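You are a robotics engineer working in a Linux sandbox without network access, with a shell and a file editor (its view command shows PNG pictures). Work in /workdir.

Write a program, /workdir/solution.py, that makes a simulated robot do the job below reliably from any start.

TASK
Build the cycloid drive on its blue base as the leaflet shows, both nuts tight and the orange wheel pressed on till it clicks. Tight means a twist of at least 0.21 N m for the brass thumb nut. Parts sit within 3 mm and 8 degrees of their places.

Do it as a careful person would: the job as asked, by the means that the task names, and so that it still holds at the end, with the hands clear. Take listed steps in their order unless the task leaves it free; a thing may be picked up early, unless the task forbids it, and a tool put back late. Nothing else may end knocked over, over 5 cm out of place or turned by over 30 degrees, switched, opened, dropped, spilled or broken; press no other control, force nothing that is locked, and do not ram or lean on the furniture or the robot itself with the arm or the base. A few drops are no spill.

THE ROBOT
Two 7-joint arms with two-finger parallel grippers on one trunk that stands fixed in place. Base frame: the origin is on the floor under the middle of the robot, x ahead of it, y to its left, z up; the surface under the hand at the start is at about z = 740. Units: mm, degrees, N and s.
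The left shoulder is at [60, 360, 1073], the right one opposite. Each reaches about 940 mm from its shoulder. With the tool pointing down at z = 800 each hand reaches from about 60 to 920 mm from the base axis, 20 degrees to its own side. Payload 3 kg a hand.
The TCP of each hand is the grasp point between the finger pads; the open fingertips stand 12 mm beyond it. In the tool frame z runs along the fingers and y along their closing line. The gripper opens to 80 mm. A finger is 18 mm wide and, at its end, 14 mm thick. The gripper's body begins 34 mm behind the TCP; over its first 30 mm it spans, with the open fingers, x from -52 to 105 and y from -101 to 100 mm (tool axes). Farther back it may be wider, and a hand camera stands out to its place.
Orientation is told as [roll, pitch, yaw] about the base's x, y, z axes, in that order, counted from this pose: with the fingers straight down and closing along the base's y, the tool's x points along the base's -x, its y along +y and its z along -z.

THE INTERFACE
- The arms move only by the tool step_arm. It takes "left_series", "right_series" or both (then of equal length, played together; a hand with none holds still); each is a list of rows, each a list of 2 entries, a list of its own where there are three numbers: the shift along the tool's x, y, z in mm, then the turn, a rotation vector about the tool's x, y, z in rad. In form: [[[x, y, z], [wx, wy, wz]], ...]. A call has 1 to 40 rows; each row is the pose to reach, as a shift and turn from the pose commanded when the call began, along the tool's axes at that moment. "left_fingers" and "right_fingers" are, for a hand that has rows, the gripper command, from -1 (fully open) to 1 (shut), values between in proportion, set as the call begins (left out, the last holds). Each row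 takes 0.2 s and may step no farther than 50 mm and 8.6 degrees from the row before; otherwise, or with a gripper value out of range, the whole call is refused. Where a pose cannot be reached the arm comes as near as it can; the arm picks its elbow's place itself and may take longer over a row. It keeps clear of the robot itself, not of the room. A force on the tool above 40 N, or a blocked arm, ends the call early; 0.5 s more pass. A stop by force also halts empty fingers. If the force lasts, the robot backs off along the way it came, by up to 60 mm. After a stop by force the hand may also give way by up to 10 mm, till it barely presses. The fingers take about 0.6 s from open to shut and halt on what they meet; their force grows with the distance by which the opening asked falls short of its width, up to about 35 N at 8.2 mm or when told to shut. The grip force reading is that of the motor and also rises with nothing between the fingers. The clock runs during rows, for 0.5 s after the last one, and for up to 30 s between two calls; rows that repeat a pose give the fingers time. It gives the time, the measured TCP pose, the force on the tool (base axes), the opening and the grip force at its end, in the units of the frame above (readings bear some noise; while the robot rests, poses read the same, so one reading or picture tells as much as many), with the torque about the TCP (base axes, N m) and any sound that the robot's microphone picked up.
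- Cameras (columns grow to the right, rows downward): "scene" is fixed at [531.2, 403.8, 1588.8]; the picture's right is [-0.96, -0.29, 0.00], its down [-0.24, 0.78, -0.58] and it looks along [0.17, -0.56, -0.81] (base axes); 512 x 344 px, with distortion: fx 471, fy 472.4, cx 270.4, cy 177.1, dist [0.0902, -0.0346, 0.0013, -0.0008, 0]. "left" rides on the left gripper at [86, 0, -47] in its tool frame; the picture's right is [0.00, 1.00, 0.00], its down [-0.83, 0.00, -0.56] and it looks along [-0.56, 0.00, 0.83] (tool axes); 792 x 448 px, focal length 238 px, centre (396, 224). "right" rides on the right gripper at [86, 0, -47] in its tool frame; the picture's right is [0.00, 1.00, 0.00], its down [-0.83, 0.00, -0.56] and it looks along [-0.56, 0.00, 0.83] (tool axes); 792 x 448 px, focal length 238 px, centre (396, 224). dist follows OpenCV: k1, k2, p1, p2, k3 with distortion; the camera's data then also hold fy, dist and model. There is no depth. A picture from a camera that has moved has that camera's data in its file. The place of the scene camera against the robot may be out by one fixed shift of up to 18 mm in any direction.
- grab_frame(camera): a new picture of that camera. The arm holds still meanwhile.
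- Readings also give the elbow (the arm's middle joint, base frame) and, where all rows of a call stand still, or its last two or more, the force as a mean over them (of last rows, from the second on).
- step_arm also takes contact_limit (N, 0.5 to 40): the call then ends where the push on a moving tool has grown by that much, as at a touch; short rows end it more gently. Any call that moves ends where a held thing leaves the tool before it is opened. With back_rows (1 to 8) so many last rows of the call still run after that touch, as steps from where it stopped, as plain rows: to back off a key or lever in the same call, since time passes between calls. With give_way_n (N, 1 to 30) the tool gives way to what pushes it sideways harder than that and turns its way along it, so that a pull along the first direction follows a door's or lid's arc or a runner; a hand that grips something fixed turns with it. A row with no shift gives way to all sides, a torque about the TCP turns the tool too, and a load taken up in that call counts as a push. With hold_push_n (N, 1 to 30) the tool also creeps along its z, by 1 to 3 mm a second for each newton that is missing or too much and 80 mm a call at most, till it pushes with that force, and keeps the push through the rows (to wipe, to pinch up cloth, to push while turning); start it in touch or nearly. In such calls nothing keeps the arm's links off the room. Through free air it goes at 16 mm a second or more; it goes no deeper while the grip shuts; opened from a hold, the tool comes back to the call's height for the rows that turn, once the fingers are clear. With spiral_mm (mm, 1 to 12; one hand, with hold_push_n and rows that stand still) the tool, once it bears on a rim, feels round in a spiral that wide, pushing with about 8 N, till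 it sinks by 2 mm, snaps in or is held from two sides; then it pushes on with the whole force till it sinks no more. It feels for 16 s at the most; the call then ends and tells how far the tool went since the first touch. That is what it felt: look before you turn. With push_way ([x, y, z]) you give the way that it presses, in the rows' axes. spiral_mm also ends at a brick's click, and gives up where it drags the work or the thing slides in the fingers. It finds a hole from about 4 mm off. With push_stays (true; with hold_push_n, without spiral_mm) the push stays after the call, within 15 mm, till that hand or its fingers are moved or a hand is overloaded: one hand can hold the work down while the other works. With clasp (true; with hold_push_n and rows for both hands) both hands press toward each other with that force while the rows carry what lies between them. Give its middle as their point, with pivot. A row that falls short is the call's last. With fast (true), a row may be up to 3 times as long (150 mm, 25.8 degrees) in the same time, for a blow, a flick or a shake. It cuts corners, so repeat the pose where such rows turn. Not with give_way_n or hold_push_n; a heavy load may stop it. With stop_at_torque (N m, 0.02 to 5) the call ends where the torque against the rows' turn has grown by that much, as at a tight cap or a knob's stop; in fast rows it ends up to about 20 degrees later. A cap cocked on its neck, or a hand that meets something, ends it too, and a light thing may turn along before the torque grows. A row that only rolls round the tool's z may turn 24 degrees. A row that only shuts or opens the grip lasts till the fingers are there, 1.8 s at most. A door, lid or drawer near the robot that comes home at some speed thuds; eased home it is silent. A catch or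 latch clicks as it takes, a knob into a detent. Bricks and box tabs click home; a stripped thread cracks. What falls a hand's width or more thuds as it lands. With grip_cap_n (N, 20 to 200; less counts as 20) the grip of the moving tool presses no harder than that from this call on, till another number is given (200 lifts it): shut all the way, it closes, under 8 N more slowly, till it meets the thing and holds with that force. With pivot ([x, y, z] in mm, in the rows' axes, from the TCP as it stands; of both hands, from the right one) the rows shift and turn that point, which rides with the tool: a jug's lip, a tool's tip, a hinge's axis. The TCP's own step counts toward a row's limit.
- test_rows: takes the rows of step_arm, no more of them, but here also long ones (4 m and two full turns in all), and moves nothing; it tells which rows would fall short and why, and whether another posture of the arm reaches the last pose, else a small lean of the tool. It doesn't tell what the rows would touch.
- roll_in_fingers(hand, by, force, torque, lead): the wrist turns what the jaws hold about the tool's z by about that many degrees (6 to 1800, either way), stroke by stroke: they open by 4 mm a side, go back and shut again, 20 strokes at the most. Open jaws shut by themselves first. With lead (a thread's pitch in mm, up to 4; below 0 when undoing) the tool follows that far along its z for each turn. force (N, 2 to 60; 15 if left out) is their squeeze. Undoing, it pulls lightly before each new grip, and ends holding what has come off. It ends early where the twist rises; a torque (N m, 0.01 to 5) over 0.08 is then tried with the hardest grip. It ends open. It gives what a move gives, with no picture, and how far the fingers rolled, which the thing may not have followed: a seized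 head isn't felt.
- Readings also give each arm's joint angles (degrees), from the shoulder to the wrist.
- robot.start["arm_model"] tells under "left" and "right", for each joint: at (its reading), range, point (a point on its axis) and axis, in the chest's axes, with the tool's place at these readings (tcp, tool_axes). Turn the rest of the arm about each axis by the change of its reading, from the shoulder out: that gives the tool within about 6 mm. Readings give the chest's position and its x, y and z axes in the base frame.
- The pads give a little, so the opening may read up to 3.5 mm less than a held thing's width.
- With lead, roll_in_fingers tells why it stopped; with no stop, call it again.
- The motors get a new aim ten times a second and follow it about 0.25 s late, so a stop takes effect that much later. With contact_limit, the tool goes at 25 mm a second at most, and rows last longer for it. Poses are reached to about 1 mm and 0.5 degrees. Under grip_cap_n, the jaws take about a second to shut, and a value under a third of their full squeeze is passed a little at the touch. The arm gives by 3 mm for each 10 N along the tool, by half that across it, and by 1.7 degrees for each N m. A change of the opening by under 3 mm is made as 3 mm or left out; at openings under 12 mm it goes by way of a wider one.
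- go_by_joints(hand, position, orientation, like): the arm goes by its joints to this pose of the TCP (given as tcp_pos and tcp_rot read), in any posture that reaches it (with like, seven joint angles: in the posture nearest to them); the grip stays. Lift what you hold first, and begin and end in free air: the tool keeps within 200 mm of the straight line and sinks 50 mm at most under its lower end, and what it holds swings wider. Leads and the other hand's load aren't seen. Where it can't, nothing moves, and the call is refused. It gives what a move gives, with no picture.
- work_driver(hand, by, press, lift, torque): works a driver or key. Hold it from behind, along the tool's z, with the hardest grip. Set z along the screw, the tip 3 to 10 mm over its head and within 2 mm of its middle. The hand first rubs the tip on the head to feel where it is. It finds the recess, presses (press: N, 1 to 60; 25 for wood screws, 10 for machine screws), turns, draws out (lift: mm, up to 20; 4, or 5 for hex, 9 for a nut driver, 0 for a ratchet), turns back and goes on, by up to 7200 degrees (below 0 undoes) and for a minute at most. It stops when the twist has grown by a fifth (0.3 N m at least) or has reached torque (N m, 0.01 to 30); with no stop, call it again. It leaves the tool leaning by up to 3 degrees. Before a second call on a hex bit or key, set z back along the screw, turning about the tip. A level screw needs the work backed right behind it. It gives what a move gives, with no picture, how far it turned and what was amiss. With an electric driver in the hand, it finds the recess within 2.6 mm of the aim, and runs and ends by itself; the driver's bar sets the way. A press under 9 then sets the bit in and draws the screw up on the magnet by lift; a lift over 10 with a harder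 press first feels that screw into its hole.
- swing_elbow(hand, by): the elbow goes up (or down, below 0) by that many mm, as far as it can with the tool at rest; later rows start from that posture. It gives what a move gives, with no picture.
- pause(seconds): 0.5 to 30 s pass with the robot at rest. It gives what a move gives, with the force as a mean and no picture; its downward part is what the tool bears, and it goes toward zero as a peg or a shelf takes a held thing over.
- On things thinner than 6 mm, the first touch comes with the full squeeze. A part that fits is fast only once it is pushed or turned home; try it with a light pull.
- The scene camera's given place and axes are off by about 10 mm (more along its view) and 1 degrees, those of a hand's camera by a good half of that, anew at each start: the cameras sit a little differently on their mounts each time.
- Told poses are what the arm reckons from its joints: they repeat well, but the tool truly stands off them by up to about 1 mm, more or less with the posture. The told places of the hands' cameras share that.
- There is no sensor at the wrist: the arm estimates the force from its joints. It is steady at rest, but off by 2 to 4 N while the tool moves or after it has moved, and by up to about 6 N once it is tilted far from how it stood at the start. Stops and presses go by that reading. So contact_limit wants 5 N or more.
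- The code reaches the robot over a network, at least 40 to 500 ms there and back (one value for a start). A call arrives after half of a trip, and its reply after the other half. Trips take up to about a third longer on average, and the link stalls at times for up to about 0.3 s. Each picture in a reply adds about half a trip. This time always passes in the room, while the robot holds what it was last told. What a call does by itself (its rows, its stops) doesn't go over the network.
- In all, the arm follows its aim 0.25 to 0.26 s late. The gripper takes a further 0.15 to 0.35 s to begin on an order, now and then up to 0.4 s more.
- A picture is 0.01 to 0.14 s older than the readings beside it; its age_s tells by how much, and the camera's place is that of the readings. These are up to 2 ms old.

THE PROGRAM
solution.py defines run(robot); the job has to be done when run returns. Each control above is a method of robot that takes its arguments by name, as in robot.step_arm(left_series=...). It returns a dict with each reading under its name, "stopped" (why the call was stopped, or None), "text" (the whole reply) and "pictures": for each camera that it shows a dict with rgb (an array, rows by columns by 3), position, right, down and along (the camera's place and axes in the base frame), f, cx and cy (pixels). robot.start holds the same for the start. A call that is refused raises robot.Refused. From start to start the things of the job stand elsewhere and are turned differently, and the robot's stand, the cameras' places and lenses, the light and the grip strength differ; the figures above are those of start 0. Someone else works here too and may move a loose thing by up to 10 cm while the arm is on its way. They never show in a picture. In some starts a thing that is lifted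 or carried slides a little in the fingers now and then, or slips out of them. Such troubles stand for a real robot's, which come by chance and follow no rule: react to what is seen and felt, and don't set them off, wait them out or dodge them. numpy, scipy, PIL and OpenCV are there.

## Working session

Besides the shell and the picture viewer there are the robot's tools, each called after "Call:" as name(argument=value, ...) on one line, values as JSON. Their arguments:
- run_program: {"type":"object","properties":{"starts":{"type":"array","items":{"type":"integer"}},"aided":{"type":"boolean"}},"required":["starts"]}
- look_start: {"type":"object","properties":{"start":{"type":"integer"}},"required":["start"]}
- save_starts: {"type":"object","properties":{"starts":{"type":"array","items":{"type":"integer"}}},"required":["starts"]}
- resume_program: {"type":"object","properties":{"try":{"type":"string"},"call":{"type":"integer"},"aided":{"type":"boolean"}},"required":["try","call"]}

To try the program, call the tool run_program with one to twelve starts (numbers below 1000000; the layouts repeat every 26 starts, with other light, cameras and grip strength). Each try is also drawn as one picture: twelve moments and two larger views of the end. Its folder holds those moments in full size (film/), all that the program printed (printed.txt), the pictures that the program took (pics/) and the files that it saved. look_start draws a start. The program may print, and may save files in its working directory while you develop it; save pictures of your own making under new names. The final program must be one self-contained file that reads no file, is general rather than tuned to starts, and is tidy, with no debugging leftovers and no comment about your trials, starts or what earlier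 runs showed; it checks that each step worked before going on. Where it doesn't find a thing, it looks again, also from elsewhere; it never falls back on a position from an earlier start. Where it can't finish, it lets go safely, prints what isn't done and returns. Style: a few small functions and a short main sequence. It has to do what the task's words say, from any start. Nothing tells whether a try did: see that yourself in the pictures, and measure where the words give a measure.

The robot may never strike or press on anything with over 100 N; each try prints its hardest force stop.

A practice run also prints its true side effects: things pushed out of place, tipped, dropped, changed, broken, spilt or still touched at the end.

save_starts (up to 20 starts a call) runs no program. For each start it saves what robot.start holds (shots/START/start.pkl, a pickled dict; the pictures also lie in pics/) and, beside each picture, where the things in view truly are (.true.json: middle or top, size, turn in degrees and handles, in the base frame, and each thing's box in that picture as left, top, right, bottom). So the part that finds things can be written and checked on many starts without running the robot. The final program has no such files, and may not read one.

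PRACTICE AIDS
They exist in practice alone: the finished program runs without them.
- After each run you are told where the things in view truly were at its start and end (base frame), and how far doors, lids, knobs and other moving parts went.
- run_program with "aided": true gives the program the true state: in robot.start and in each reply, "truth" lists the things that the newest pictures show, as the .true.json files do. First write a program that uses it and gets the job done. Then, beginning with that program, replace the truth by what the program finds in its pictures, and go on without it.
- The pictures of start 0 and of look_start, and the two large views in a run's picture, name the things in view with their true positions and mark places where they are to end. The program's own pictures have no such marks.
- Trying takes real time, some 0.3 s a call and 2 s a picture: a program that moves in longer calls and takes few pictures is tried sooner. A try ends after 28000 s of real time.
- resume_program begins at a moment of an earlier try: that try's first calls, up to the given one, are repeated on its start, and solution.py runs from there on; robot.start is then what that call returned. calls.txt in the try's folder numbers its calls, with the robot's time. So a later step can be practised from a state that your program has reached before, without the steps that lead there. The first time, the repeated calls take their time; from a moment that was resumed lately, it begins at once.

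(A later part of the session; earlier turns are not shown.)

```bash
cd /workdir && cat src/d_job.py
```

```text
# ---------------------------------------------------------------- the bench

SURVEY = [(-55, -160, 0), (-55, 160, 0), (-110, 0, 0), (60, -150, 70), (30, 150, -60), (60, -150, 170), (30, 150, 170)]


class Bench:
    """The two arms, and what they know of the tray and of the things on it."""

    def __init__(self, robot):
        self.left, self.right = Arm(robot, "left"), Arm(robot, "right")
        self.base = self.tray = self.rests = self.last_pick = None
        self.loose = []       # things on the tray
        self.built = []       # things on the base, in the base's own axes

    def arm(self, arm):
        """Makes way for this arm."""
        (self.left if arm is self.right else self.right).park()
        return arm

    def find_base(self):
        """Finds the base from high up, and gives the picture that showed it."""
        arm = self.arm(self.right)
        for y in (-180, 20, -380):
            shot = arm.look_from(np.array([640.0, y]), 0, TRAVEL + 100)
            shot.mount = arm.mount = rough_mount(shot)
            for base in detect(shot, BASE, np.array([760, y, TABLE + 6 + STAND]), (200, 260), 0.5):
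                self.base = replace(base, yaw=wrap(base.yaw, 180))
                return shot
        raise Trouble("the base is not to be seen")

    def look_round_base(self):
        return [self.right.look_from(self.base.pos - 15 * heading(yaw), yaw) for yaw in (0, -70, 70, 160)]

    def calibrate(self, arm, shots):
        """Finds how the arm's camera sits on the hand, from pictures of the base."""
        first = not self.right.calibrated
        shots[0].mount = rough_mount(shots[0])
        if first:
            self.base = refine(shots[0], search(shots[0], self.base, 12, 3))
        arm.mount, base = fit_mount(shots, self.base, (4, 4, 4, 2) if first else (0.3, 0.3, 0.2, 0.1))
        note('mount', arm.side, arm.mount, base)  #DBG
        if base.score < 0.4:
            raise Trouble(f"the {arm.side} camera does not show the fingers and the base plainly")
        if first:
            self.base = base
        arm.calibrated = True

    def prepare(self):
        overview, shots = self.find_base(), self.look_round_base()
        self.calibrate(self.right, shots)
        overview.mount = self.right.mount
        self.tray = find_tray([overview] + shots, self.base)
        note('kit', self.base, self.tray)  #DBG
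        if self.tray.score < 0.5:
            raise Trouble("the tray is not to be seen")
        self.survey(PARTS)
        self.rests = next((replace(t, pos=t.pos - 8 * UP) for t in self.loose if t.kind is BRIDGE), None)

    def in_place(self, thing):
        """A thing given in the base's axes, in those of the robot."""
        return Thing(thing.kind, self.base.at(*thing.pos), self.base.yaw + thing.yaw)

    def columns(self, but=None):
        """All that a hand must keep clear of, as rows of (x, y, top, radius)."""
        plate = [(0, side * y, 0, radius) for side in (-1, 1) for y, radius in ((0, 57), (28, 40), (50, 25), (70, 12))]
        pins = [(*PIN_CIRCLE * heading(60.0 * k)[:2], 16, 4) for k in range(6)]
        posts = [(0, -POST_SPAN, 43, 3), (0, POST_SPAN, 43, 3), (0, 0, 23, 4)]
        things = [t for t in self.loose if t is not but] + [self.in_place(t) for t in self.built]
        things += [self.rests] if self.rests else []
        return [[*self.base.at(*c[:3]), c[3]] for c in plate + pins + posts] + [c for t in things for c in t.columns()]

    def missing(self, kind):
        return kind.count - sum(t.kind is kind for t in self.built)

    def on_tray(self, shot, kind, least):
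        """The things of a kind that a picture shows on the tray, save those that would lie behind the base."""
        around = [self.base.at(x, y, z) for x, y in BASE.edges[::4, :2] for z in (-STAND, 0, 30 * bool(self.built))]
        screen = cv2.convexHull(shot.project(np.array(around)).astype(np.float32))
        things = [t for z in {0, kind.rest} for t in detect(shot, kind, self.tray.at(z=z), TRAY_HALF + 20, least)]
        things.sort(key=lambda t: -t.score)
        pixels = [tuple(shot.project(t.at(z=kind.columns[0][2] / 2)).tolist()) for t in things]
        return [t for t, pixel in zip(things, pixels) if cv2.pointPolygonTest(screen, pixel, False) <= 0]

    def spot(self, shot):
        """Adds the things that a picture shows on the tray to those known. Tells whether any of them was new."""
        seen = [t for t in self.loose if t.kind in FALLEN.values()]
        for kind in filter(self.missing, PARTS):
            for thing in self.on_tray(shot, kind, kind.sure):
                if not thing.overlaps(seen):
                    seen.append(thing)
        new = [t for t in seen if not any(u.kind is t.kind and gap(u.pos, t.pos) < 8 for u in self.loose)]
        note('new', *new) if new else None  #DBG
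        self.loose += new
        return bool(new)

    def spot_faint(self, shots, kind):
        """Adds the things of a kind, fallen or not, that no one picture shows plainly but on which several agree."""
        for form in filter(None, (FALLEN.get(kind), kind)):
            for thing in agreed([t for shot in shots for t in self.on_tray(shot, form, form.sure - 0.15)], form.sure):
                if self.unseen(kind) and not thing.overlaps(self.loose):
                    note('faint', thing)  #DBG
                    self.loose.append(thing)

    def find_dropped(self, kind):
        """A thing of this kind that lies anywhere on the base and doesn't belong there, or None."""
        shots = self.look_round_base()
        self.see_base(shots[0])
        mounted = [self.in_place(t) for t in self.built if t.kind is kind]
        found = [t for shot, form, z in product(shots, filter(None, (kind, FALLEN.get(kind))), range(0, 54, 3))
                 for t in detect(shot, form, self.base.at(z=z), (90, 90), 0.5) if not t.overlaps(mounted)]
        return next(iter(agreed(found, 1.2)), None)

    def unseen(self, kind):
        return sum(t.kind in (kind, FALLEN.get(kind)) for t in self.loose) < self.missing(kind)

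    def survey(self, kinds):
        """Looks the tray over anew, from as many sides as it takes to find all things of these kinds."""
        arm = self.arm(self.right)
        self.loose, shots = [], []
        for x, y, yaw in SURVEY:
            shots.append(arm.look_from(self.tray.at(x, y), yaw))
            self.spot(shots[-1])
            if len(shots) > 1 and not any(map(self.unseen, kinds)):
                return
        for kind in filter(self.unseen, kinds):
            self.spot_faint(shots, kind)

    def see_base(self, shot):
        """Follows the base, which stands loose on the tray. Tells whether the picture showed it."""
        rollers = [t for t in self.built if t.kind is ROLLER]
        base = refine(shot, self.base, (3, 3, 0.15, 2), (5, 3, 2, 1.5), rollers)
        if base.score < 0.42:
            moved = [replace(t, yaw=base.yaw + wrap(t.yaw - base.yaw, 180))
                     for t in detect(shot, BASE, self.base.pos, (170, 170), 0.3)]
            base = max([base] + [refine(shot, t, riders=rollers) for t in moved], key=lambda t: t.score)
        note('base', base, base.pos - self.base.pos)  #DBG
        if base.score > 0.33:
            self.base = replace(base, pos=np.r_[base.pos[:2], 0.7 * self.base.pos[2] + 0.3 * base.pos[2]])
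        return base.score > 0.33

    def free_spots(self, thing, yaw):
        """Clear places on the tray within the right arm's easy reach, the nearest to the thing first."""
        columns, room = np.array(self.columns(thing)), thing.kind.radius + 22
        spots = [self.tray.at(x, y) for x in np.arange(room - TRAY_HALF[0], TRAY_HALF[0] - room, 16)
                 for y in np.arange(room - TRAY_HALF[1], TRAY_HALF[1] - room, 16)]
        spots = [p for p in spots if self.right.stretch(p) < REACH - 20 and gap(p, self.base.pos) > 85 + room
                 and (np.linalg.norm(columns[:, :2] - p[:2], axis=1) - columns[:, 3]).min() > room]
        return [Thing(thing.kind, p, yaw) for p in sorted(spots, key=lambda p: gap(p, thing.pos))]

    def plan_seating(self, thing, seat, columns):
        liked_yaw = 100 if thing.kind is NUT else 0
        pitches = (0, 8, -8, 16, -16) if thing.kind in (ROLLER, SPACER) else (0, 8, -8)
        return plan_move(self.right, thing, seat, pitches, columns, self.tray, thing.kind.key, liked_yaw)

    def plan_relay(self, thing, seat, columns, lift=0, tip=0):
        """A move that sets a thing down again, where the right hand can take it to its seat."""

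        def strain(arm, thing, pitch, yaws=YAWS):
            return pose_costs(arm, thing, yaws, pitch, columns, self.tray).min()

        raised = replace(thing, pos=thing.pos + lift * UP)
        ways = [(strain(arm, raised, pitch, grasp_yaws(thing, tip)) + abs(pitch) + 6 * (arm is self.left), arm, pitch)
                for arm in (self.right, self.left) for pitch in range(-44, 45, 4) if abs(pitch + tip) <= 44]
        spots = self.free_spots(thing, seat.yaw)
        for _, arm, pitch in sorted((way for way in ways if np.isfinite(way[0])), key=lambda way: way[0])[:6]:
            for spot in spots:
                if strain(arm, spot, pitch + tip) < 4 and strain(self.right, spot, 0) < 1:
                    standing = replace(spot, kind=seat.kind)
                    move = plan_move(arm, raised, standing if tip else spot, [pitch], columns, self.tray,
                                     key=360 * (thing.kind is CAM), tip=tip)
                    if move and self.plan_seating(standing, seat, columns):
                        return replace(move, thing=thing, lift=lift)
        return None

    def relays(self, form):
        """The planners for moving a thing about on the tray, the best liked first."""
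        if form in FALLEN.values():
            return [partial(self.plan_relay, **way) for way in ({"tip": 72}, {"tip": -72}, {"lift": 2})]
        return [self.plan_relay, partial(self.plan_relay, lift=max(RIM + 14.5 - form.grip, 0))]

    def plan(self, seat):
        """The next move that brings a thing to the seat, or nearer to it."""
        for form in filter(None, (seat.kind, FALLEN.get(seat.kind))):
            planners = [self.plan_seating] * (form is seat.kind) + self.relays(form)
            things = sorted((t for t in self.loose if t.kind is form), key=lambda t: self.right.stretch(t.pos))
            for planner, thing in product(planners, things):
                move = planner(thing, seat, self.columns(thing))
                if move:
                    return move
        return None


# ---------------------------------------------------------------- handling

def hover(bench, move):
    """Brings the open fingers over the thing."""
    arm, thing = bench.arm(move.arm), move.thing
    if not arm.calibrated:
        views = (bench.base.at(-90, 170), -30), (bench.base.at(-60, 150), -70)
        bench.calibrate(arm, [arm.look_from(*view) for view in views])
    arm.travel(thing.pos, move.pick_yaw, move.pitch, opening=thing.kind.width + 10)
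    arm.move(thing.at(z=thing.kind.grip + 62), rest=2)


def look_closely(bench, move):
    """Hovers over the thing and finds it anew. Tells whether the move is still good."""
    arm, thing, kind = move.arm, move.thing, move.thing.kind
    hover(bench, move)
    shot = arm.look()
    seen = refine(shot, search(shot, thing, 6, 4))
    if kind is CAM:
        seen.yaw = cam_yaw(shot, seen)
    note('close', seen, seen.pos - thing.pos)  #DBG
    if seen.score < 0.4 or seen.yaw is None:
        bench.loose.remove(thing)
        bench.spot(shot)
        return False
    turned = kind is CAM and abs(wrap(seen.yaw - thing.yaw)) > 6
    thing.pos, thing.yaw = seen.pos, seen.yaw
    return not bench.spot(shot) and not turned


def pick(bench, move):
    """Takes the thing that the hand hovers over, and lifts it."""
    arm, thing = move.arm, move.thing
    grasp = thing.at(z=grip_height(thing.kind, move.pitch) + move.lift)
    arm.move(grasp + (thing.kind.columns[0][2] - thing.kind.grip + 18) * UP, step=25, rest=2)
    bench.loose.remove(thing)
    if not arm.move(grasp, step=5, rest=1, contact_limit=9) and arm.pos[2] > grasp[2] + 4:
        raise Slipped(f"something is in the way at the {thing.kind.name}")
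    arm.take(thing)
    bench.last_pick = move
    if thing.kind is HUB:
        arm.rise(arm.aim[2] + 40, 20, rest=1)
        find_hub_pins(arm, arm.look())
    arm.rise(step=30)


def find_hub_pins(arm, shot):
    yaws = np.arange(0, 72, 0.5)
    hub = arm.carried()
    scores = pin_scores(shot, hub, yaws)
    arm.held.yaw += yaws[scores.argmax()] - hub.yaw
    note('pins', yaws[scores.argmax()], scores.max())  #DBG


def check_hold(arm, shot):
    """Corrects the held thing's place in the fingers, should it have slid."""
    thing = arm.carried()
    seen = max((refine(shot, replace(thing, pos=thing.pos + slide * UP), (0.2, 0.2, 3, 3))
                for slide in (0, -3, -6, -9)), key=lambda t: t.score)
    note('hold', seen, (seen.pos - thing.pos) @ spin(arm.yaw), seen.yaw - thing.yaw)  #DBG
    if seen.score > 0.4 and seen.pos[2] < thing.pos[2] - 1.5:
        arm.held.pos[2] += seen.pos[2] - thing.pos[2]
    if seen.score > 0.4 and thing.kind.period:
        arm.held.yaw += seen.yaw - thing.yaw


def tool_pose(arm, goal, near_yaw):
    """The TCP's place and the yaw that put the held thing at its goal."""
    key = goal.kind.key
    yaw = near_yaw + (wrap(goal.yaw - arm.held.yaw - near_yaw, key) if key else 0)
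    return goal.pos - spin(yaw) @ arm.held.pos, yaw


def set_down(bench, arm, spot, yaw, pitch):
    """Stands the held thing on the tray."""
    pos = spot.pos - spin(yaw) @ arm.held.pos
    arm.travel(pos, yaw, pitch)
    arm.move(pos + 14 * UP, step=35)
    arm.move(pos - 1.5 * UP, step=4, contact_limit=6)
    bench.loose.append(replace(arm.carried(), kind=spot.kind, pos=spot.pos))
    arm.release(spot.kind.width)
    arm.rise()


def put_back(bench):
    """Takes the held thing back to where it came from."""
    move = bench.last_pick
    move.arm.rise(step=15)
    set_down(bench, move.arm, move.thing, move.pick_yaw, move.pitch)


def clear_base(bench, seat):
    """Moves a thing that has dropped onto the base to the tray, where it comes to lie level."""
    thing = bench.find_dropped(seat.kind)
    if not thing:
        return
    bench.loose.append(thing)
    moves = (planner(thing, seat, bench.columns(thing)) for planner in bench.relays(thing.kind))
    move = next(filter(None, moves), None)
    note('clear', move and (move.arm.side, move.thing, move.goal.pos, move.pitch, move.pick_yaw, move.place_yaw, move.cost, move.lift, move.tip))  #DBG
    if move:
        hover(bench, move)
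        pick(bench, move)
        set_down(bench, move.arm, move.goal, move.place_yaw, move.pitch + move.tip)


def fetch(bench, seat):
    """Brings a thing for the seat into the right hand, by way of a nearer place if need be. Gives that last move."""
    surveys = 0
    for _ in range(10):
        goal = bench.in_place(seat)
        move = bench.plan(goal)
        note('plan', move and (move.arm.side, move.thing, move.goal.pos, move.pitch, move.pick_yaw, move.place_yaw, move.cost, move.lift, move.tip))  #DBG
        if not move and surveys == 2:
            break
        if not move:
            bench.survey([seat.kind])
            if bench.unseen(seat.kind):
                clear_base(bench, goal)
            surveys += 1
        elif look_closely(bench, move):
            pick(bench, move)
            if move.goal is goal:
                return move
            set_down(bench, move.arm, move.goal, move.place_yaw, move.pitch + move.tip)
    raise Trouble(f"no {seat.kind.name} is to be found where a hand can take it")


def insert(bench, move, seat, entry):
    """Lowers the held thing onto its seat, feeling for the way in if it stands on a rim. Tells whether it got there.

    entry is the height over the plate at which its foot may first touch.
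    """
    arm, kind = move.arm, seat.kind
    arm.travel(bench.in_place(seat).pos, move.place_yaw, move.pitch, rest=2)
    shot = arm.look()
    check_hold(arm, shot)
    if not bench.see_base(shot):
        return False
    nudge = {CAM: 12, DISC: 3, HUB: 2.5, BRIDGE: 0.8}.get(kind, 0)
    for k in (0, 1, -1, 2, -2, 3, -3) if nudge else (0, 0):
        goal = replace(seat, yaw=seat.yaw + k * nudge)
        if kind is CAM:
            goal.pos = THROW * heading(goal.yaw)
        pos, yaw = tool_pose(arm, bench.in_place(goal), move.place_yaw)
        arm.move(pos + (entry + 6 - seat.pos[2]) * UP, yaw, step=25, turn=6, rest=2)
        arm.move(pos - UP, step=4, contact_limit=8)
        left, before = arm.pos[2] - pos[2], np.inf
        while 1.5 < left < before - 1:
            left, before = arm.press(8, rows=4) - pos[2], left
        if left > 2 and k == 0:
            left = arm.press(9, spiral_mm=3) - pos[2]
        note('insert', k, left, arm.pos - pos)  #DBG
        if left <= 2:
            return True
        arm.rise(pos[2] + entry + 6 - seat.pos[2], 10)
    return False


def seated(bench, seat):
    """The thing on its seat, in the base's axes, if it shows there from above or else from another side."""
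    arm = bench.right
    arm.rise(rest=2)
    for yaw in (None, 0, 70, -70):
        if yaw is not None:
            arm.travel(bench.in_place(seat).pos - 25 * heading(yaw), yaw, rest=2)
        shot = arm.look()
        bench.see_base(shot)
        goal = bench.in_place(seat)
        seen = refine(shot, goal, (1.5, 1.5, 0.2, 4) if seat.kind in (CAM, CAM_BEARING, DISC) else (0.3, 0.3, 2, 2))
        note('seated', seen, seen.pos - goal.pos, seen.yaw - goal.yaw)  #DBG
        if seen.score > 0.45 and np.linalg.norm(seen.pos - goal.pos) < 2:
            return Thing(seat.kind, (seen.pos - bench.base.pos) @ spin(bench.base.yaw), seen.yaw - bench.base.yaw)
    return None


def mount(bench, kind, place, entry, yaw=0.0, stop=None, fasten=None):
    """Puts one part on its place on the base, and sees that it sits there.

    stop is the height to which the fingers bring it, if that isn't its last; fasten then does the rest.
    """
    seat = Thing(kind, np.array(place, float), yaw)
    brought = seat if stop is None else replace(seat, pos=np.r_[seat.pos[:2], stop])
    for _ in range(5):
        note('MOUNT', kind.name, seat.pos)  #DBG
        try:
            move = fetch(bench, brought)
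            if not insert(bench, move, brought, entry):
                put_back(bench)
                continue
            if fasten:
                fasten(bench, seat)
            bench.right.release(kind.width)
            thing = seated(bench, seat) or (seat if fasten else None)
        except Slipped as why:
            print(f"Trying again: {why}.")
            for arm in (bench.left, bench.right):
                if not arm.parked:
                    arm.release(kind.width)
                    arm.rise()
            over_seat = gap(bench.right.pos, bench.in_place(seat).pos) < 20
            thing = seated(bench, seat) if over_seat and not fasten else None
        if thing:
            bench.built.append(thing)
            return thing
        bench.loose = []
    raise Trouble(f"the {kind.name} does not go onto its place")


def turning_range(arm):
    """The yaws between which the hand can turn where it is."""
    low, high = arm.yaw_range(arm.aim)
    ends = []
    for way in (-2, 2):
        yaw = arm.yaw
        while low < yaw + way < high and arm.stretch(arm.aim, yaw + way, arm.pitch) < REACH:
            yaw += way
        ends.append(yaw)
    return ends


def stroke(arm, centre, start, end, **limits):
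    """Grips the nut at one yaw, turns it toward the other and lets go. Gives the turn made and the twist borne."""
    arm.move(centre, start, turn=24)
    arm.fingers(0)
    if arm.read("opening") < NUT.width - 5:
        raise Slipped("the nut is not on its post")
    arm.move(centre - (start - end) / 360 * UP, end, **limits)
    twist = arm.read("wrist_torque")[2]
    arm.release(NUT.width)
    note('stroke', start, arm.yaw, twist - arm.read("wrist_torque")[2])  #DBG
    return start - arm.yaw, twist - arm.read("wrist_torque")[2]


def screw_down(bench, seat):
    """Runs the nut down its post, then wrings it till the pads have slipped on it several times.

    A weak grip is helped by a few quick strokes, which bite harder than slow ones.
    """
    arm = bench.right
    low, high = turning_range(arm)
    weak = arm.read("finger_force") < 35
    lowest = bench.in_place(seat).pos[2] + grip_height(NUT, arm.pitch) + 0.3
    centre, start, turned, twists = arm.aim - UP, arm.yaw, 0.0, []
    arm.held = None
    while turned < THREAD + 250:
        turn, _ = stroke(arm, centre, start, low, turn=24, stop_at_torque=0.3)
        if turn < start - low - 1 and turned + turn > THREAD - 150:
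            break
        start, turned = high, turned + max(turn, 20)
        centre[2] = max(centre[2] - turn / 360, lowest)
    centre[2] = lowest
    for k in range(36):
        start = (low + high) / 2 + 40 - 5 * (k % 6)
        twist = stroke(arm, centre, start, start - 70, turn=24 if weak and 4 <= len(twists) < 8 else 7)[1]
        if twists or twist > 0.1:
            twists.append(twist)
        if len(twists) >= 9 and max(twists) > TIGHT + 0.04:
            break
    if max(twists, default=0) < TIGHT:
        raise Trouble("a nut does not come tight")
    print(f"The nut bore a twist of {max(twists):.2f} N m.")


def press_home(bench, seat):
    """Pushes the wheel on till it clicks, at need with the shut fingers on its top."""
    arm = bench.right
    arm.clicked = False
    arm.press(26, rows=6)
    if not arm.clicked:
        arm.release(WHEEL.width)
        top = bench.in_place(seat).at(z=14 + 12)
        arm.rise(top[2] + 8)
        arm.fingers(0)
        arm.move(top, step=3, contact_limit=8)
        arm.press(30, rows=8)
        arm.rise(top[2] + 8)
    if not arm.clicked:
        raise Trouble("the wheel does not click")


# ---------------------------------------------------------------- the job

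def build(bench):
    bench.prepare()
    cam = mount(bench, CAM, (THROW, 0, 0), entry=23)
    crank = bearing(mount(bench, CAM_BEARING, THROW * heading(bearing(cam.pos)), entry=23).pos)
    for angle in (0, 60, -60, 120, -120, 180):
        mount(bench, ROLLER, PIN_CIRCLE * heading(angle), entry=16)
    disc = mount(bench, DISC, THROW * heading(crank), entry=23, yaw=36 - crank / 5)
    mount(bench, HUB, (0, 0, 2), entry=19, yaw=disc.yaw)
    for y in (POST_SPAN, -POST_SPAN):
        mount(bench, SPACER, (0, y, 0), entry=43)
    mount(bench, BRIDGE, (0, 0, 25.5), entry=52, yaw=90)
    mount(bench, TOP_BEARING, (0, 0, 28.5), entry=52, stop=32.5)
    for y in (-POST_SPAN, POST_SPAN):
        mount(bench, NUT, (0, y, 33.5), entry=43, stop=39.5, fasten=screw_down)
    mount(bench, WHEEL, (0, 0, 41), entry=52, stop=42, fasten=press_home)


def run(robot):
    bench = Bench(robot)
    try:
        build(bench)
        print("The drive is built.")
    except (Trouble, Slipped, robot.Refused) as why:
        undone = ", ".join(kind.name for kind in PARTS if bench.missing(kind))
        print(f"Stopped: {why}. Not done: {undone}.")
    for arm in (bench.left, bench.right):
        with suppress(Trouble, Slipped, robot.Refused):
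            if arm.held:
                put_back(bench)
        with suppress(Trouble, Slipped, robot.Refused):
            arm.park()
```

```bash
cd /workdir && cat runs/027_start112/printed.txt; ls runs/027_start112; ls runs/027_start112/pics | wc -l; ls runs/027_start112/pics | tail -80 | tr '\n' ' '; sed -n 1,5p runs/027_start112/calls.txt; cat runs/027_start110/printed.txt; ls dev; cat dev/dbg.py; cat dev/lv.py; cat build.sh
```

```text
Trying again: the nut left the fingers.
Trying again: the nut is not on its post.
The nut bore a twist of 0.49 N m.
Trying again: the nut left the fingers.
Stopped: no nut is to be found where a hand can take it. Not done: wheel, nut.
calls.txt
film
film.png
pics
printed.txt
solution.py
174
247_right.json 247_right.png 250_right.json 250_right.png 257_right.json 257_right.png 262_right.json 262_right.png 265_right.json 265_right.png 272_right.json 272_right.png 277_right.json 277_right.png 280_right.json 280_right.png 288_right.json 288_right.png 290_right.json 290_right.png 293_right.json 293_right.png 300_right.json 300_right.png 312_right.json 312_right.png 315_right.json 315_right.png 318_right.json 318_right.png 324_right.json 324_right.png 402_right.json 402_right.png 405_right.json 405_right.png 413_right.json 413_right.png 415_right.json 415_right.png 417_right.json 417_right.png 419_right.json 419_right.png 421_right.json 421_right.png 423_right.json 423_right.png 425_right.json 425_right.png 427_right.json 427_right.png 429_right.json 429_right.png 432_right.json 432_right.png 434_right.json 434_right.png 436_right.json 436_right.png 438_right.json 438_right.png 440_right.json 440_right.png 442_right.json 442_right.png 444_right.json 444_right.png 446_right.json 446_right.png 448_right.json 448_right.png 450_right.json 450_right.png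 453_right.json 453_right.png 455_right.json 455_right.png 457_right.json 457_right.png 1 1.9 s step_arm
2 3.7 s step_arm
3 3.9 s grab_frame
4 7.3 s step_arm
5 7.5 s grab_frame
The nut bore a twist of 0.35 N m.
The nut bore a twist of 0.44 N m.
The drive is built.
ba0.pkl
cal12.pkl
dbg.py
e1.py
e2.py
e3.py
e4.py
e5.py
ed.py
geo.py
ins.py
lib0.py
lib1.py
lv.py
nuts.py
show.py
sp.py
sum.py
t1.py
t10.py
t11.py
t12.py
t13.py
t14.py
t15.py
t16.py
t17.py
t18.py
t19.py
t2.py
t20.py
t21.py
t22.py
t23.py
t24.py
t25.py
t26.py
t27.py
t28.py
t29.py
t3.py
t30.py
t31.py
t32.py
t33.py
t34.py
t35.pkl
t35.py
t36.py
t37.py
t38.py
t39.py
t4.py
t40.py
t41.py
t42.py
t43.py
t44.py
t45.py
t5.py
t6.py
t7.py
t8.py
t9.py
t9b.py
tri.py
vis.py
x1.py
x2.py
x3.py
x4.py
x5.py


# ---- debugging
import pickle as _pk, sys as _sys
np.set_printoptions(precision=2, suppress=True, linewidth=250)
_LOG = open('log.txt', 'w'); _SHOTS = []; _N = [0, None]
def _f(a):
    if isinstance(a, Thing): return f'<{a.kind.name} {np.round(a.pos,2)} {a.yaw if a.yaw is None else round(float(a.yaw),1)} s{a.score:.2f}>'
    if isinstance(a, tuple): return ' '.join(map(_f, a))
    if isinstance(a, (float, np.floating)): return f'{a:.2f}'
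    return str(a)
def note(*a): print('#', *map(_f, a), file=_LOG, flush=True)
def note_call(arm, n, limits):
    o = arm.reply; _N[0] += 1
    extra = [l[:150] for l in o['text'].split('\n') if not l.startswith(('left_', 'right_', 'chest', 'time_s', 'left joints', 'right joints'))]
    lim = {k.replace('right_', '').replace('left_', '')[:7]: round(v, 2) for k, v in limits.items() if k != 'push_way'}
    print(_N[0], o['time_s'], arm.side[0], _sys._getframe(3).f_code.co_name, n, lim or '', arm.read('tcp_pos'), arm.read('tcp_rot'), 'F', arm.read('ft_force'), 'Tz', arm.read('wrist_torque')[2], 'o', arm.read('opening'), arm.read('finger_force'), extra or '', file=_LOG, flush=True)
def note_shot(arm):
    _N[0] += 1
    h = arm.held and arm.carried()
    _SHOTS.append(dict(call=_N[0], side=arm.side, pos=arm.pos, rot=arm.rot, opening=arm.read('opening'), mount=arm.mount, tag=_sys._getframe(2).f_code.co_name, held=h and (h.kind.name, h.pos, h.yaw), truth=_N[1]))
    _pk.dump(_SHOTS, open('shots.pkl', 'wb'))
    tr = [(np.array(x['centre']) - h.pos - [0, 0, h.kind.columns[0][2] / 2], x['size'], x['yaw']) for x in _N[1] or [] if h and gap(x['centre'], h.pos) < 25 and abs(x['centre'][2] - h.pos[2]) < 40]
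    print(_N[0], 'shot', len(_SHOTS) - 1, _SHOTS[-1]['tag'], ('TRUE', h.kind.name, tr, round(h.yaw, 1)) if h else '', file=_LOG, flush=True)
_run = run
def run(robot):
    class Spy:
        def __getattr__(self, k): return getattr(robot, k)
        def grab_frame(self, **kw):
            o = robot.grab_frame(**kw); _N[1] = o.get('truth'); return o
    _run(Spy())
import pickle,glob,time
exec(''.join(open(f).read() for f in sorted(glob.glob('/workdir/src/[a-c]_*.py'))))
from PIL import Image
np.set_printoptions(precision=2,suppress=True,linewidth=200)
STARTS=[0,1,3,4,5,6,8,10,12,17,23,24]
def old(path,mount=np.zeros(7)):
    d=pickle.load(open(path+'.pkl','rb')); s=Shot(d['pic'],d['tcp'],d['R'],d.get('open',80.),mount); s.truth=d.get('truth'); s.raw=d['pic']['rgb']; return s
def draw(shot,pts,box=None,sc=2,col=(255,0,0)):
    im=cv2.resize(shot.raw,None,fx=sc,fy=sc,interpolation=cv2.INTER_CUBIC)
    for p in shot.project(pts): cv2.circle(im,tuple(np.round((p+.5)*sc-.5).astype(int).tolist()),1,col,-1) if sc>2 else cv2.circle(im,tuple(np.round((p+.5)*sc-.5).astype(int).tolist()),0,col,-1)
    if box is not None:
        x,y,w,h=box; x=int(np.clip(x,0,792-w)); y=int(np.clip(y,0,448-h)); im=im[int(y*sc):int(y*sc)+int(h*sc),int(x*sc):int(x*sc)+int(w*sc)]
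    return im
def montage(ims,cols,out='/workdir/pics/a.png'):
    ims=list(ims)
    while len(ims)%cols: ims.append(np.zeros_like(ims[0]))
    Image.fromarray(np.vstack([np.hstack(ims[i:i+cols]) for i in range(0,len(ims),cols)])).save(out)
NAMES={'ring roller':ROLLER,'bridge spacer':SPACER,'eccentric cam':CAM,'cam bearing':CAM_BEARING,'lobed disc':DISC,'output hub':HUB,'bearing bridge':BRIDGE,'top bearing':TOP_BEARING,'brass thumb nut':NUT,'output wheel':WHEEL}
def truth(layout):
    import json
    T=[]
    for f in glob.glob(f'/workdir/shots/{layout}/pics/*.true.json')+glob.glob(f'/workdir/shots/{layout}/*.true.json'):
        j=json.load(open(f)); T+=j if isinstance(j,list) else j['things']
    for f in glob.glob(f'/workdir/runs/007_start{layout}/*v*.pkl'): T+=pickle.load(open(f,'rb'))['truth']
    out={}
    for t in T:
        if t['name'] in NAMES: out[(t['name'],*t['centre'][:2])]=Thing(NAMES[t['name']],np.array([*t['centre'][:2],746.+NAMES[t['name']].rest]),t['yaw']-90.*(t['name']!='bearing bridge'))
    return list(out.values())
def overlay(v,t,size=100,sc=3.2,rot=None):
    k=t.kind; e=silhouette(v,k,t.pos,spin(t.yaw) if rot is None else rot); px,st,cl=find_edges(v,k.tone,k.contrast,e,1.5); p0=v.project(e[0])
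    c=p0.mean(0); x=int(np.clip(c[0]-size/2,0,792-size)); y=int(np.clip(c[1]-size/2,0,448-size)); sc=320/size
    im=cv2.resize(v.raw[y:y+size,x:x+size],(320,320),interpolation=cv2.INTER_CUBIC)
    for p,c_ in zip(p0,cl): cv2.circle(im,tuple(np.round((p-[x,y]+.5)*sc-.5).astype(int).tolist()),1,(0,255,255) if c_>.8 else (255,0,255) if c_>.4 else (255,0,0),-1)
    cv2.putText(im,f'{t.score:.2f}',(4,14),0,.5,(255,255,255)); return im
def load(run):
    import json
    run=run if run.startswith('runs') else 'runs/'+run
    S=pickle.load(open(run+'/shots.pkl','rb')); F=[f for f in sorted(glob.glob(run+'/pics/*.png'),key=lambda f:int(f.split('/')[-1].split('_')[0])) if '/000_' not in f]; F=F[len(F)-len(S):]
    class Lazy:
        def __len__(self): return len(S)
        def __getitem__(self,i):
            d=S[i]; j=json.load(open(F[i][:-3]+'json')); j['rgb']=np.array(Image.open(F[i]).convert('RGB'))
            s=Shot(j,d['pos'],d['rot'],d['opening'],d['mount']); s.raw=j['rgb']; s.d=d; s.truth=d['truth']; return s
    L=Lazy(); L.S=S; return L
KIND={k.name:k for k in PARTS}
import re
def notes(run,tag):
    """(shot index, Thing, line) for notes of this tag"""
    out=[]; i=None
    for l in open(f'runs/{run}/log.txt'):
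        w=l.split()
        if len(w)>2 and w[1]=='shot': i=int(w[2])
        elif l.startswith('# '+tag):
            m=re.search(r'<([^\[]*) \[([^\]]*)\] (\S+) s(\S+)>',l)
            out.append((i,Thing({**KIND,'base':BASE,'tray':TRAY}[m[1]],np.array(m[2].split(),float),0. if m[3]=='None' else float(m[3]),float(m[4])),l))
    return out
def note(*a): pass
#!/bin/bash
# build.sh [final]
cd /workdir
if [ "$1" = final ]; then cat src/*.py | grep -v '#DBG' > solution.py; else cat src/*.py dev/dbg.py $1 > solution.py; fi
python -c "import ast;ast.parse(open('solution.py').read())"; wc -l solution.py
```

```bash
cd /workdir && cat dev/x3.py; echo ------; cat dev/x5.py; echo -----; cat dev/nuts.py; echo ----; cat dev/ed.py; echo; cat dev/t45.py
```

```text
def build(bench):
    bench.prepare(); arm = bench.right
    note('LOOSE', *[t for t in bench.loose if t.kind is WHEEL])
    for x, y in ((-153, -80), (-120, -70), (-10, -285)):
        p = bench.tray.at(x, y)
        if min(gap(c, p) - c[3] for c in bench.columns()) < 20: continue
        arm.travel(p, 0, opening=0); arm.move(p + 30 * UP, rest=2); arm.move(p + 8 * UP, step=2, contact_limit=6)
        z = arm.press(5, rows=4); note('TOUCH', x, y, z - 12 - p[2], arm.read('ft_force')); arm.rise()
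    move = fetch(bench, Thing(WHEEL, np.array([0, 0, 42.]))); arm.look()
    put_back(bench, move)
------


# ---- forced drops
_mount, _move, _D = mount, Arm.move, dict(mode=None, n=0, rng=None, tell=None)
_NM = {CAM: 'eccentric cam', ROLLER: 'ring roller', SPACER: 'bridge spacer', CAM_BEARING: 'cam bearing', DISC: 'lobed disc', HUB: 'output hub', BRIDGE: 'bearing bridge', TOP_BEARING: 'top bearing', NUT: 'brass thumb nut', WHEEL: 'output wheel'}
def mount(bench, kind, place, *a, **k):
    if _D['rng'] is None:
        _D['rng'] = np.random.default_rng(int(abs(bench.base.pos[0] * 1000))); _D['first'] = _D['rng'].choice([0, 0, 4, 8, 8, 10, 12, 13])
    rng = _D['rng']
    _D['mode'] = rng.choice(['descent', 'travel']) if _D['n'] >= _D['first'] and rng.random() < (0.3 if kind is ROLLER else 0.7) else None
    _D['n'] += 1; _D['seat'] = bench.base.at(*place)
    return _mount(bench, kind, place, *a, **k)
def move(self, pos=None, yaw=None, pitch=None, *a, **k):
    who = _sys._getframe(1).f_code.co_name; mode, rng = _D['mode'], _D['rng']
    if mode and self.held and pos is not None and gap(pos, _D['seat']) < 15 and who == ('insert' if mode == 'descent' else 'travel'):
        d = np.linalg.norm(pos - self.aim)
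        f = rng.uniform(0.1, 1) if mode == 'descent' else max(1 - rng.uniform(0, 60) / d, 0)
        y = self.yaw if yaw is None else self.yaw + f * (yaw - self.yaw)
        _move(self, self.aim + f * (pos - self.aim), y, pitch, *a, **k)
        kind = self.held.kind; note('DROP', kind.name, mode, self.carried().pos - _D['seat']); _D['mode'] = None; _D['tell'] = kind
        self.held = None; self.fingers(kind.width + 12); self.robot.pause(seconds=1); _N[0] += 1
        self.look(); note('LIES', [(np.round(np.array(x['centre']) - _D['seat']).tolist(), x['tilt']) for x in _N[1] if x['name'] == _NM[kind] and (x['centre'][2] > 780 and gap(x['centre'], _D['seat']) < 60 or x['tilt'] > 3 or kind.count == 1)])
        raise Slipped('forced')
    return _move(self, pos, yaw, pitch, *a, **k)
Arm.move = move
-----
exec(open('/workdir/dev/lv.py').read())
import sys
for f in sorted(sum((glob.glob(f'runs/{a}*/log.txt') for a in sys.argv[1:]),[])):
    run=f.split('/')[1]; S=pickle.load(open(f'runs/{run}/shots.pkl','rb')); lines=open(f).read().split('# MOUNT nut')[1:]
    for part in lines:
        part=part.split('# MOUNT')[0]; sh=re.findall(r'shot (\d+) (\w+)',part)
        ins=[int(i) for i,t in sh if t=='insert']; 
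        if not ins or not S[ins[0]]['truth']: continue
        d=S[ins[0]]; n0=[x for x in d['truth'] if 'nut' in x['name'] and x['centre'][2]>860]; b0=[x['yaw'] for x in d['truth'] if 'bearing bridge' in x['name']]
        e=[int(i) for i,t in sh if t=='seated']
        n1=e and [x for x in S[e[0]]['truth'] if 'nut' in x['name'] and gap(x['centre'],d['pos'])<9]; b1=e and [x['yaw'] for x in S[e[0]]['truth'] if 'bearing bridge' in x['name']]
        g=re.findall(r" take .* (\S+) *$",part,re.M); il=re.search(r'# insert 0 (\S+)',part)[1]; z=re.findall(r'\d+ \S+ r insert .*?\] \[',part)[-1].split(',')[-1][:6]
        print(run,part[:9],'grip',g[-1],'left',il,z,'wrings',part.count('# wring'),n0 and n0[0]['yaw'],n1 and n1[0]['yaw'],'over',n0 and n1 and wrap(n0[0]['yaw']-b0[0]+20-n1[0]['yaw']+b1[0]))
----
def sub(f,a,b):
    s=open(f).read(); assert s.count(a)==1,(f,a,s.count(a)); open(f,'w').write(s.replace(a,b))
def between(f,a,b,new):
    s=open(f).read(); i=s.index(a); j=s.index(b,i+1) if b else len(s); open(f,'w').write(s[:i]+new+s[j:])
A,B,C,D=('/workdir/src/'+n for n in ('a_model.py','b_vision.py','c_arm.py','d_job.py'))

import types,time
def note(*a): pass
exec(''.join(open(f'/workdir/src/{n}').read() for n in ('a_model.py','b_vision.py','c_arm.py','d_job.py')))
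st={f'{s}_{k}':v for s in('left','right') for k,v in(('tcp_pos',[500,0,1000]),('tcp_rot',[0,0,0]))}
def mk(y0,stage):
    b=Bench(types.SimpleNamespace(start=st)); b.base=Thing(BASE,np.array([790.,y0,796])); b.tray=Thing(TRAY,np.array([735.5,y0,746]))
    T=lambda k,p:Thing(k,np.array(p,float))
    full=[T(CAM,(3.45,0,0)),T(CAM_BEARING,(3.45,0,0))]+[T(ROLLER,46*heading(a)) for a in (0,60,-60,120,-120,180)]+[T(DISC,(3.45,0,0)),T(HUB,(0,0,2)),T(SPACER,(0,70,0))]
    b.built=full[:stage]; b.rests=Thing(BRIDGE,np.array([640.,y0,748]),90); b.loose=[Thing(BRIDGE,np.array([640.,y0,756]),90),T(NUT,(630,y0+175,746)),T(NUT,(670,y0+125,746))]
    return b
for y0,stage,t,kind,place in ((-75,11,Thing(FALLEN[SPACER],np.array([726,138,746.]),-1),SPACER,(0,-70,0)),(-175,11,Thing(SPACER,np.array([788,-234,796.])),SPACER,(0,-70,0)),(-175,0,Thing(CAM,np.array([796.6,-176,814.3])),CAM,(3.45,0,0)),(-75,4,Thing(FALLEN[ROLLER],np.array([784.4,-115.4,796]),66),ROLLER,(23,-40,0))):
    b=mk(y0,stage); b.loose.append(t); seat=Thing(kind,b.base.at(*place))
    for p in b.relays(t.kind):
        t0=time.time(); m=p(t,seat,b.columns(t)); print(t.kind.name,getattr(p,'keywords',''),m and (m.arm.side,m.pitch,m.pick_yaw,m.place_yaw,m.goal.pos.round(),round(m.cost,1)),round(time.time()-t0,1))
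```

```bash
cd /workdir && python - <<'E'
from PIL import Image
import glob
fs=[262,265,272,277,280,288,290,293,300,312,315,318,324,402,405,413]
ims=[Image.open(f'runs/027_start112/pics/{n}_right.png').convert('RGB').crop((196,100,596,400)) for n in fs]
from PIL import ImageDraw
M=Image.new('RGB',(1600,1200))
for i,(n,im) in enumerate(zip(fs,ims)):
    ImageDraw.Draw(im).text((3,3),str(n),fill=(255,0,0)); M.paste(im,(i%4*400,i//4*300))
M.save('pics/a.png')
E
```

```text
(no output)
```

View /workdir/pics/a.png

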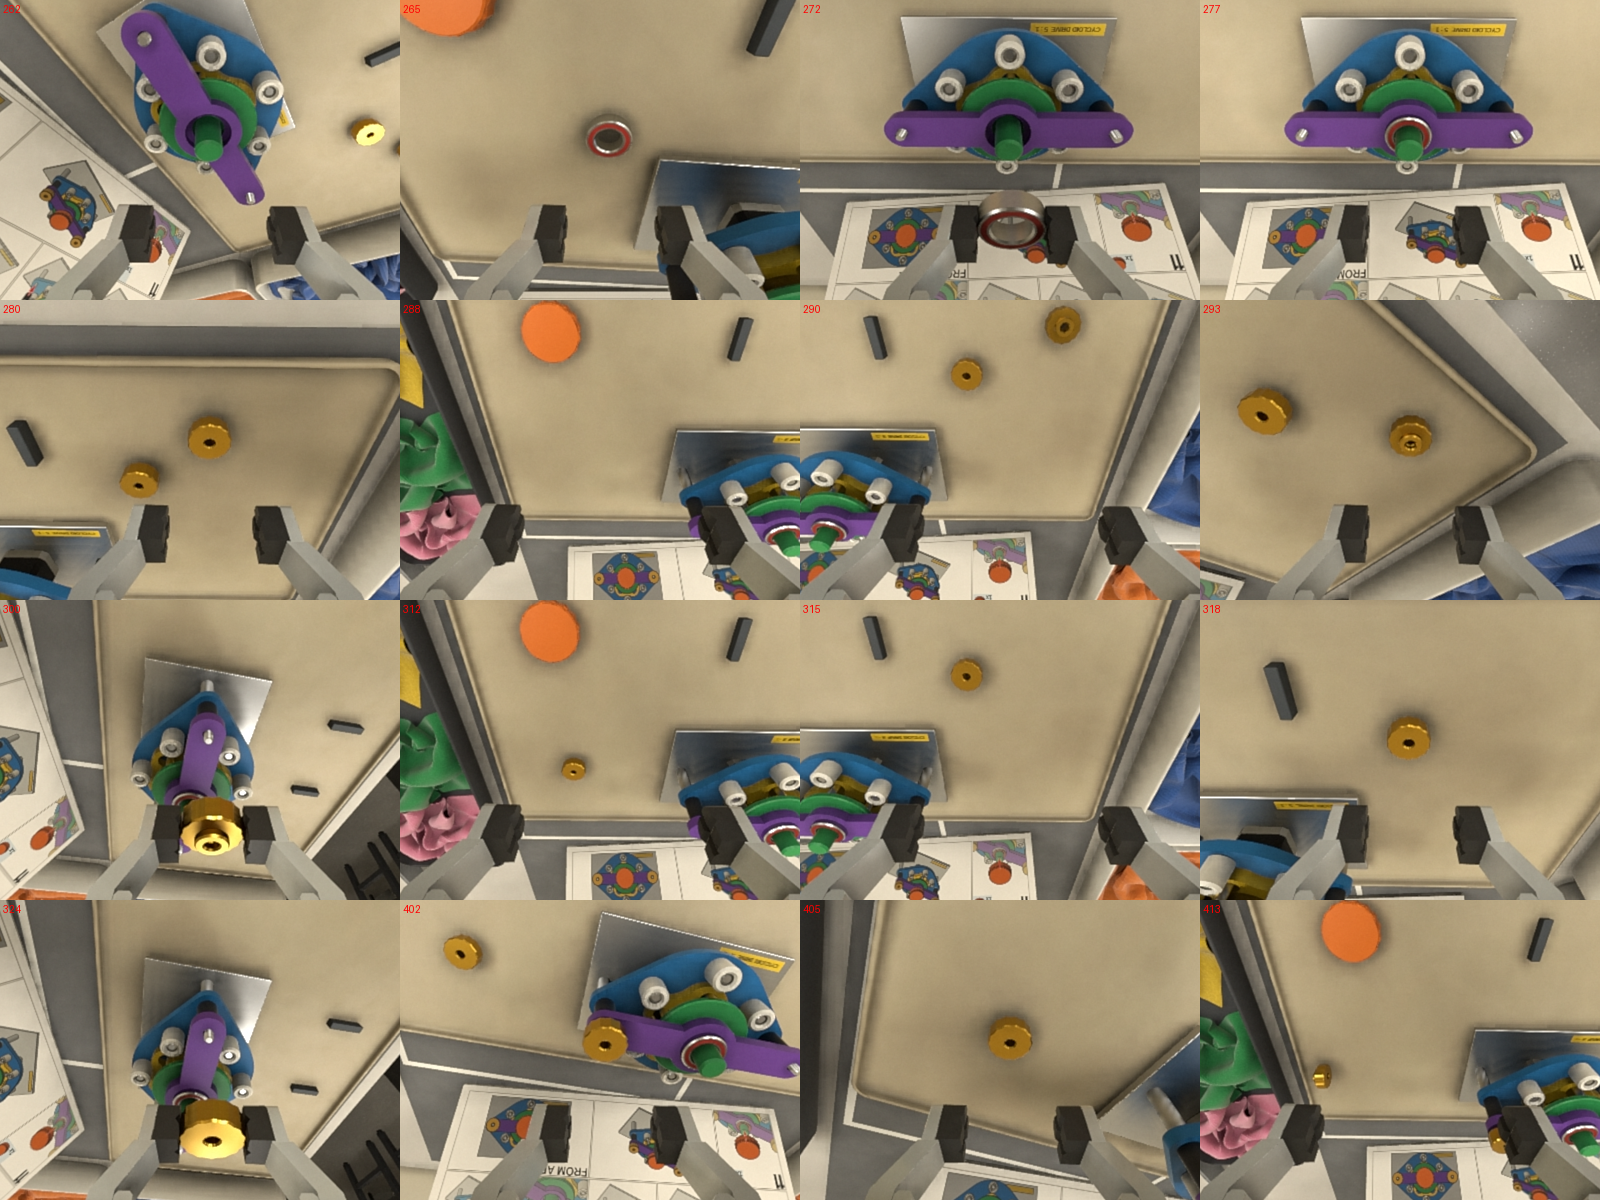

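```bash
cd /workdir && python - <<'E'
from PIL import Image, ImageDraw
L=[(290,263,25),(290,167,75),(293,210,135),(293,62,112),(300,212,228),(324,212,228),(312,173,170),(318,209,138),(405,209,138),(413,122,177)]
M=Image.new('RGB',(1600,960))
for i,(n,x,y) in enumerate(L):
    im=Image.open(f'runs/027_start112/pics/{n}_right.png').convert('RGB').crop((196+x-40,100+y-40,196+x+40,100+y+40)).resize((320,320),Image.BICUBIC)
    ImageDraw.Draw(im).text((3,3),str(n),fill=(255,0,0)); M.paste(im,(i%5*320,i//5*320))
import numpy as np
for i,n in enumerate([417,419,421,423,425]):
    im=Image.open(f'runs/027_start112/pics/{n}_right.png').convert('RGB').resize((320,181)); M.paste(im,(i*320,640))
M.save('pics/a.png')
E
ls runs | awk -F_ '{print $1}' | sort | uniq -c | tail -14; grep -l "nut left" runs/*/printed.txt
```

```text
      1 014
      3 015
      6 016
     12 017
      1 018
      1 019
      4 020
      3 021
     12 022
      4 023
     12 024
     12 025
      6 026
     12 027
runs/022_start48/printed.txt
runs/027_start112/printed.txt
runs/027_start114/printed.txt
```

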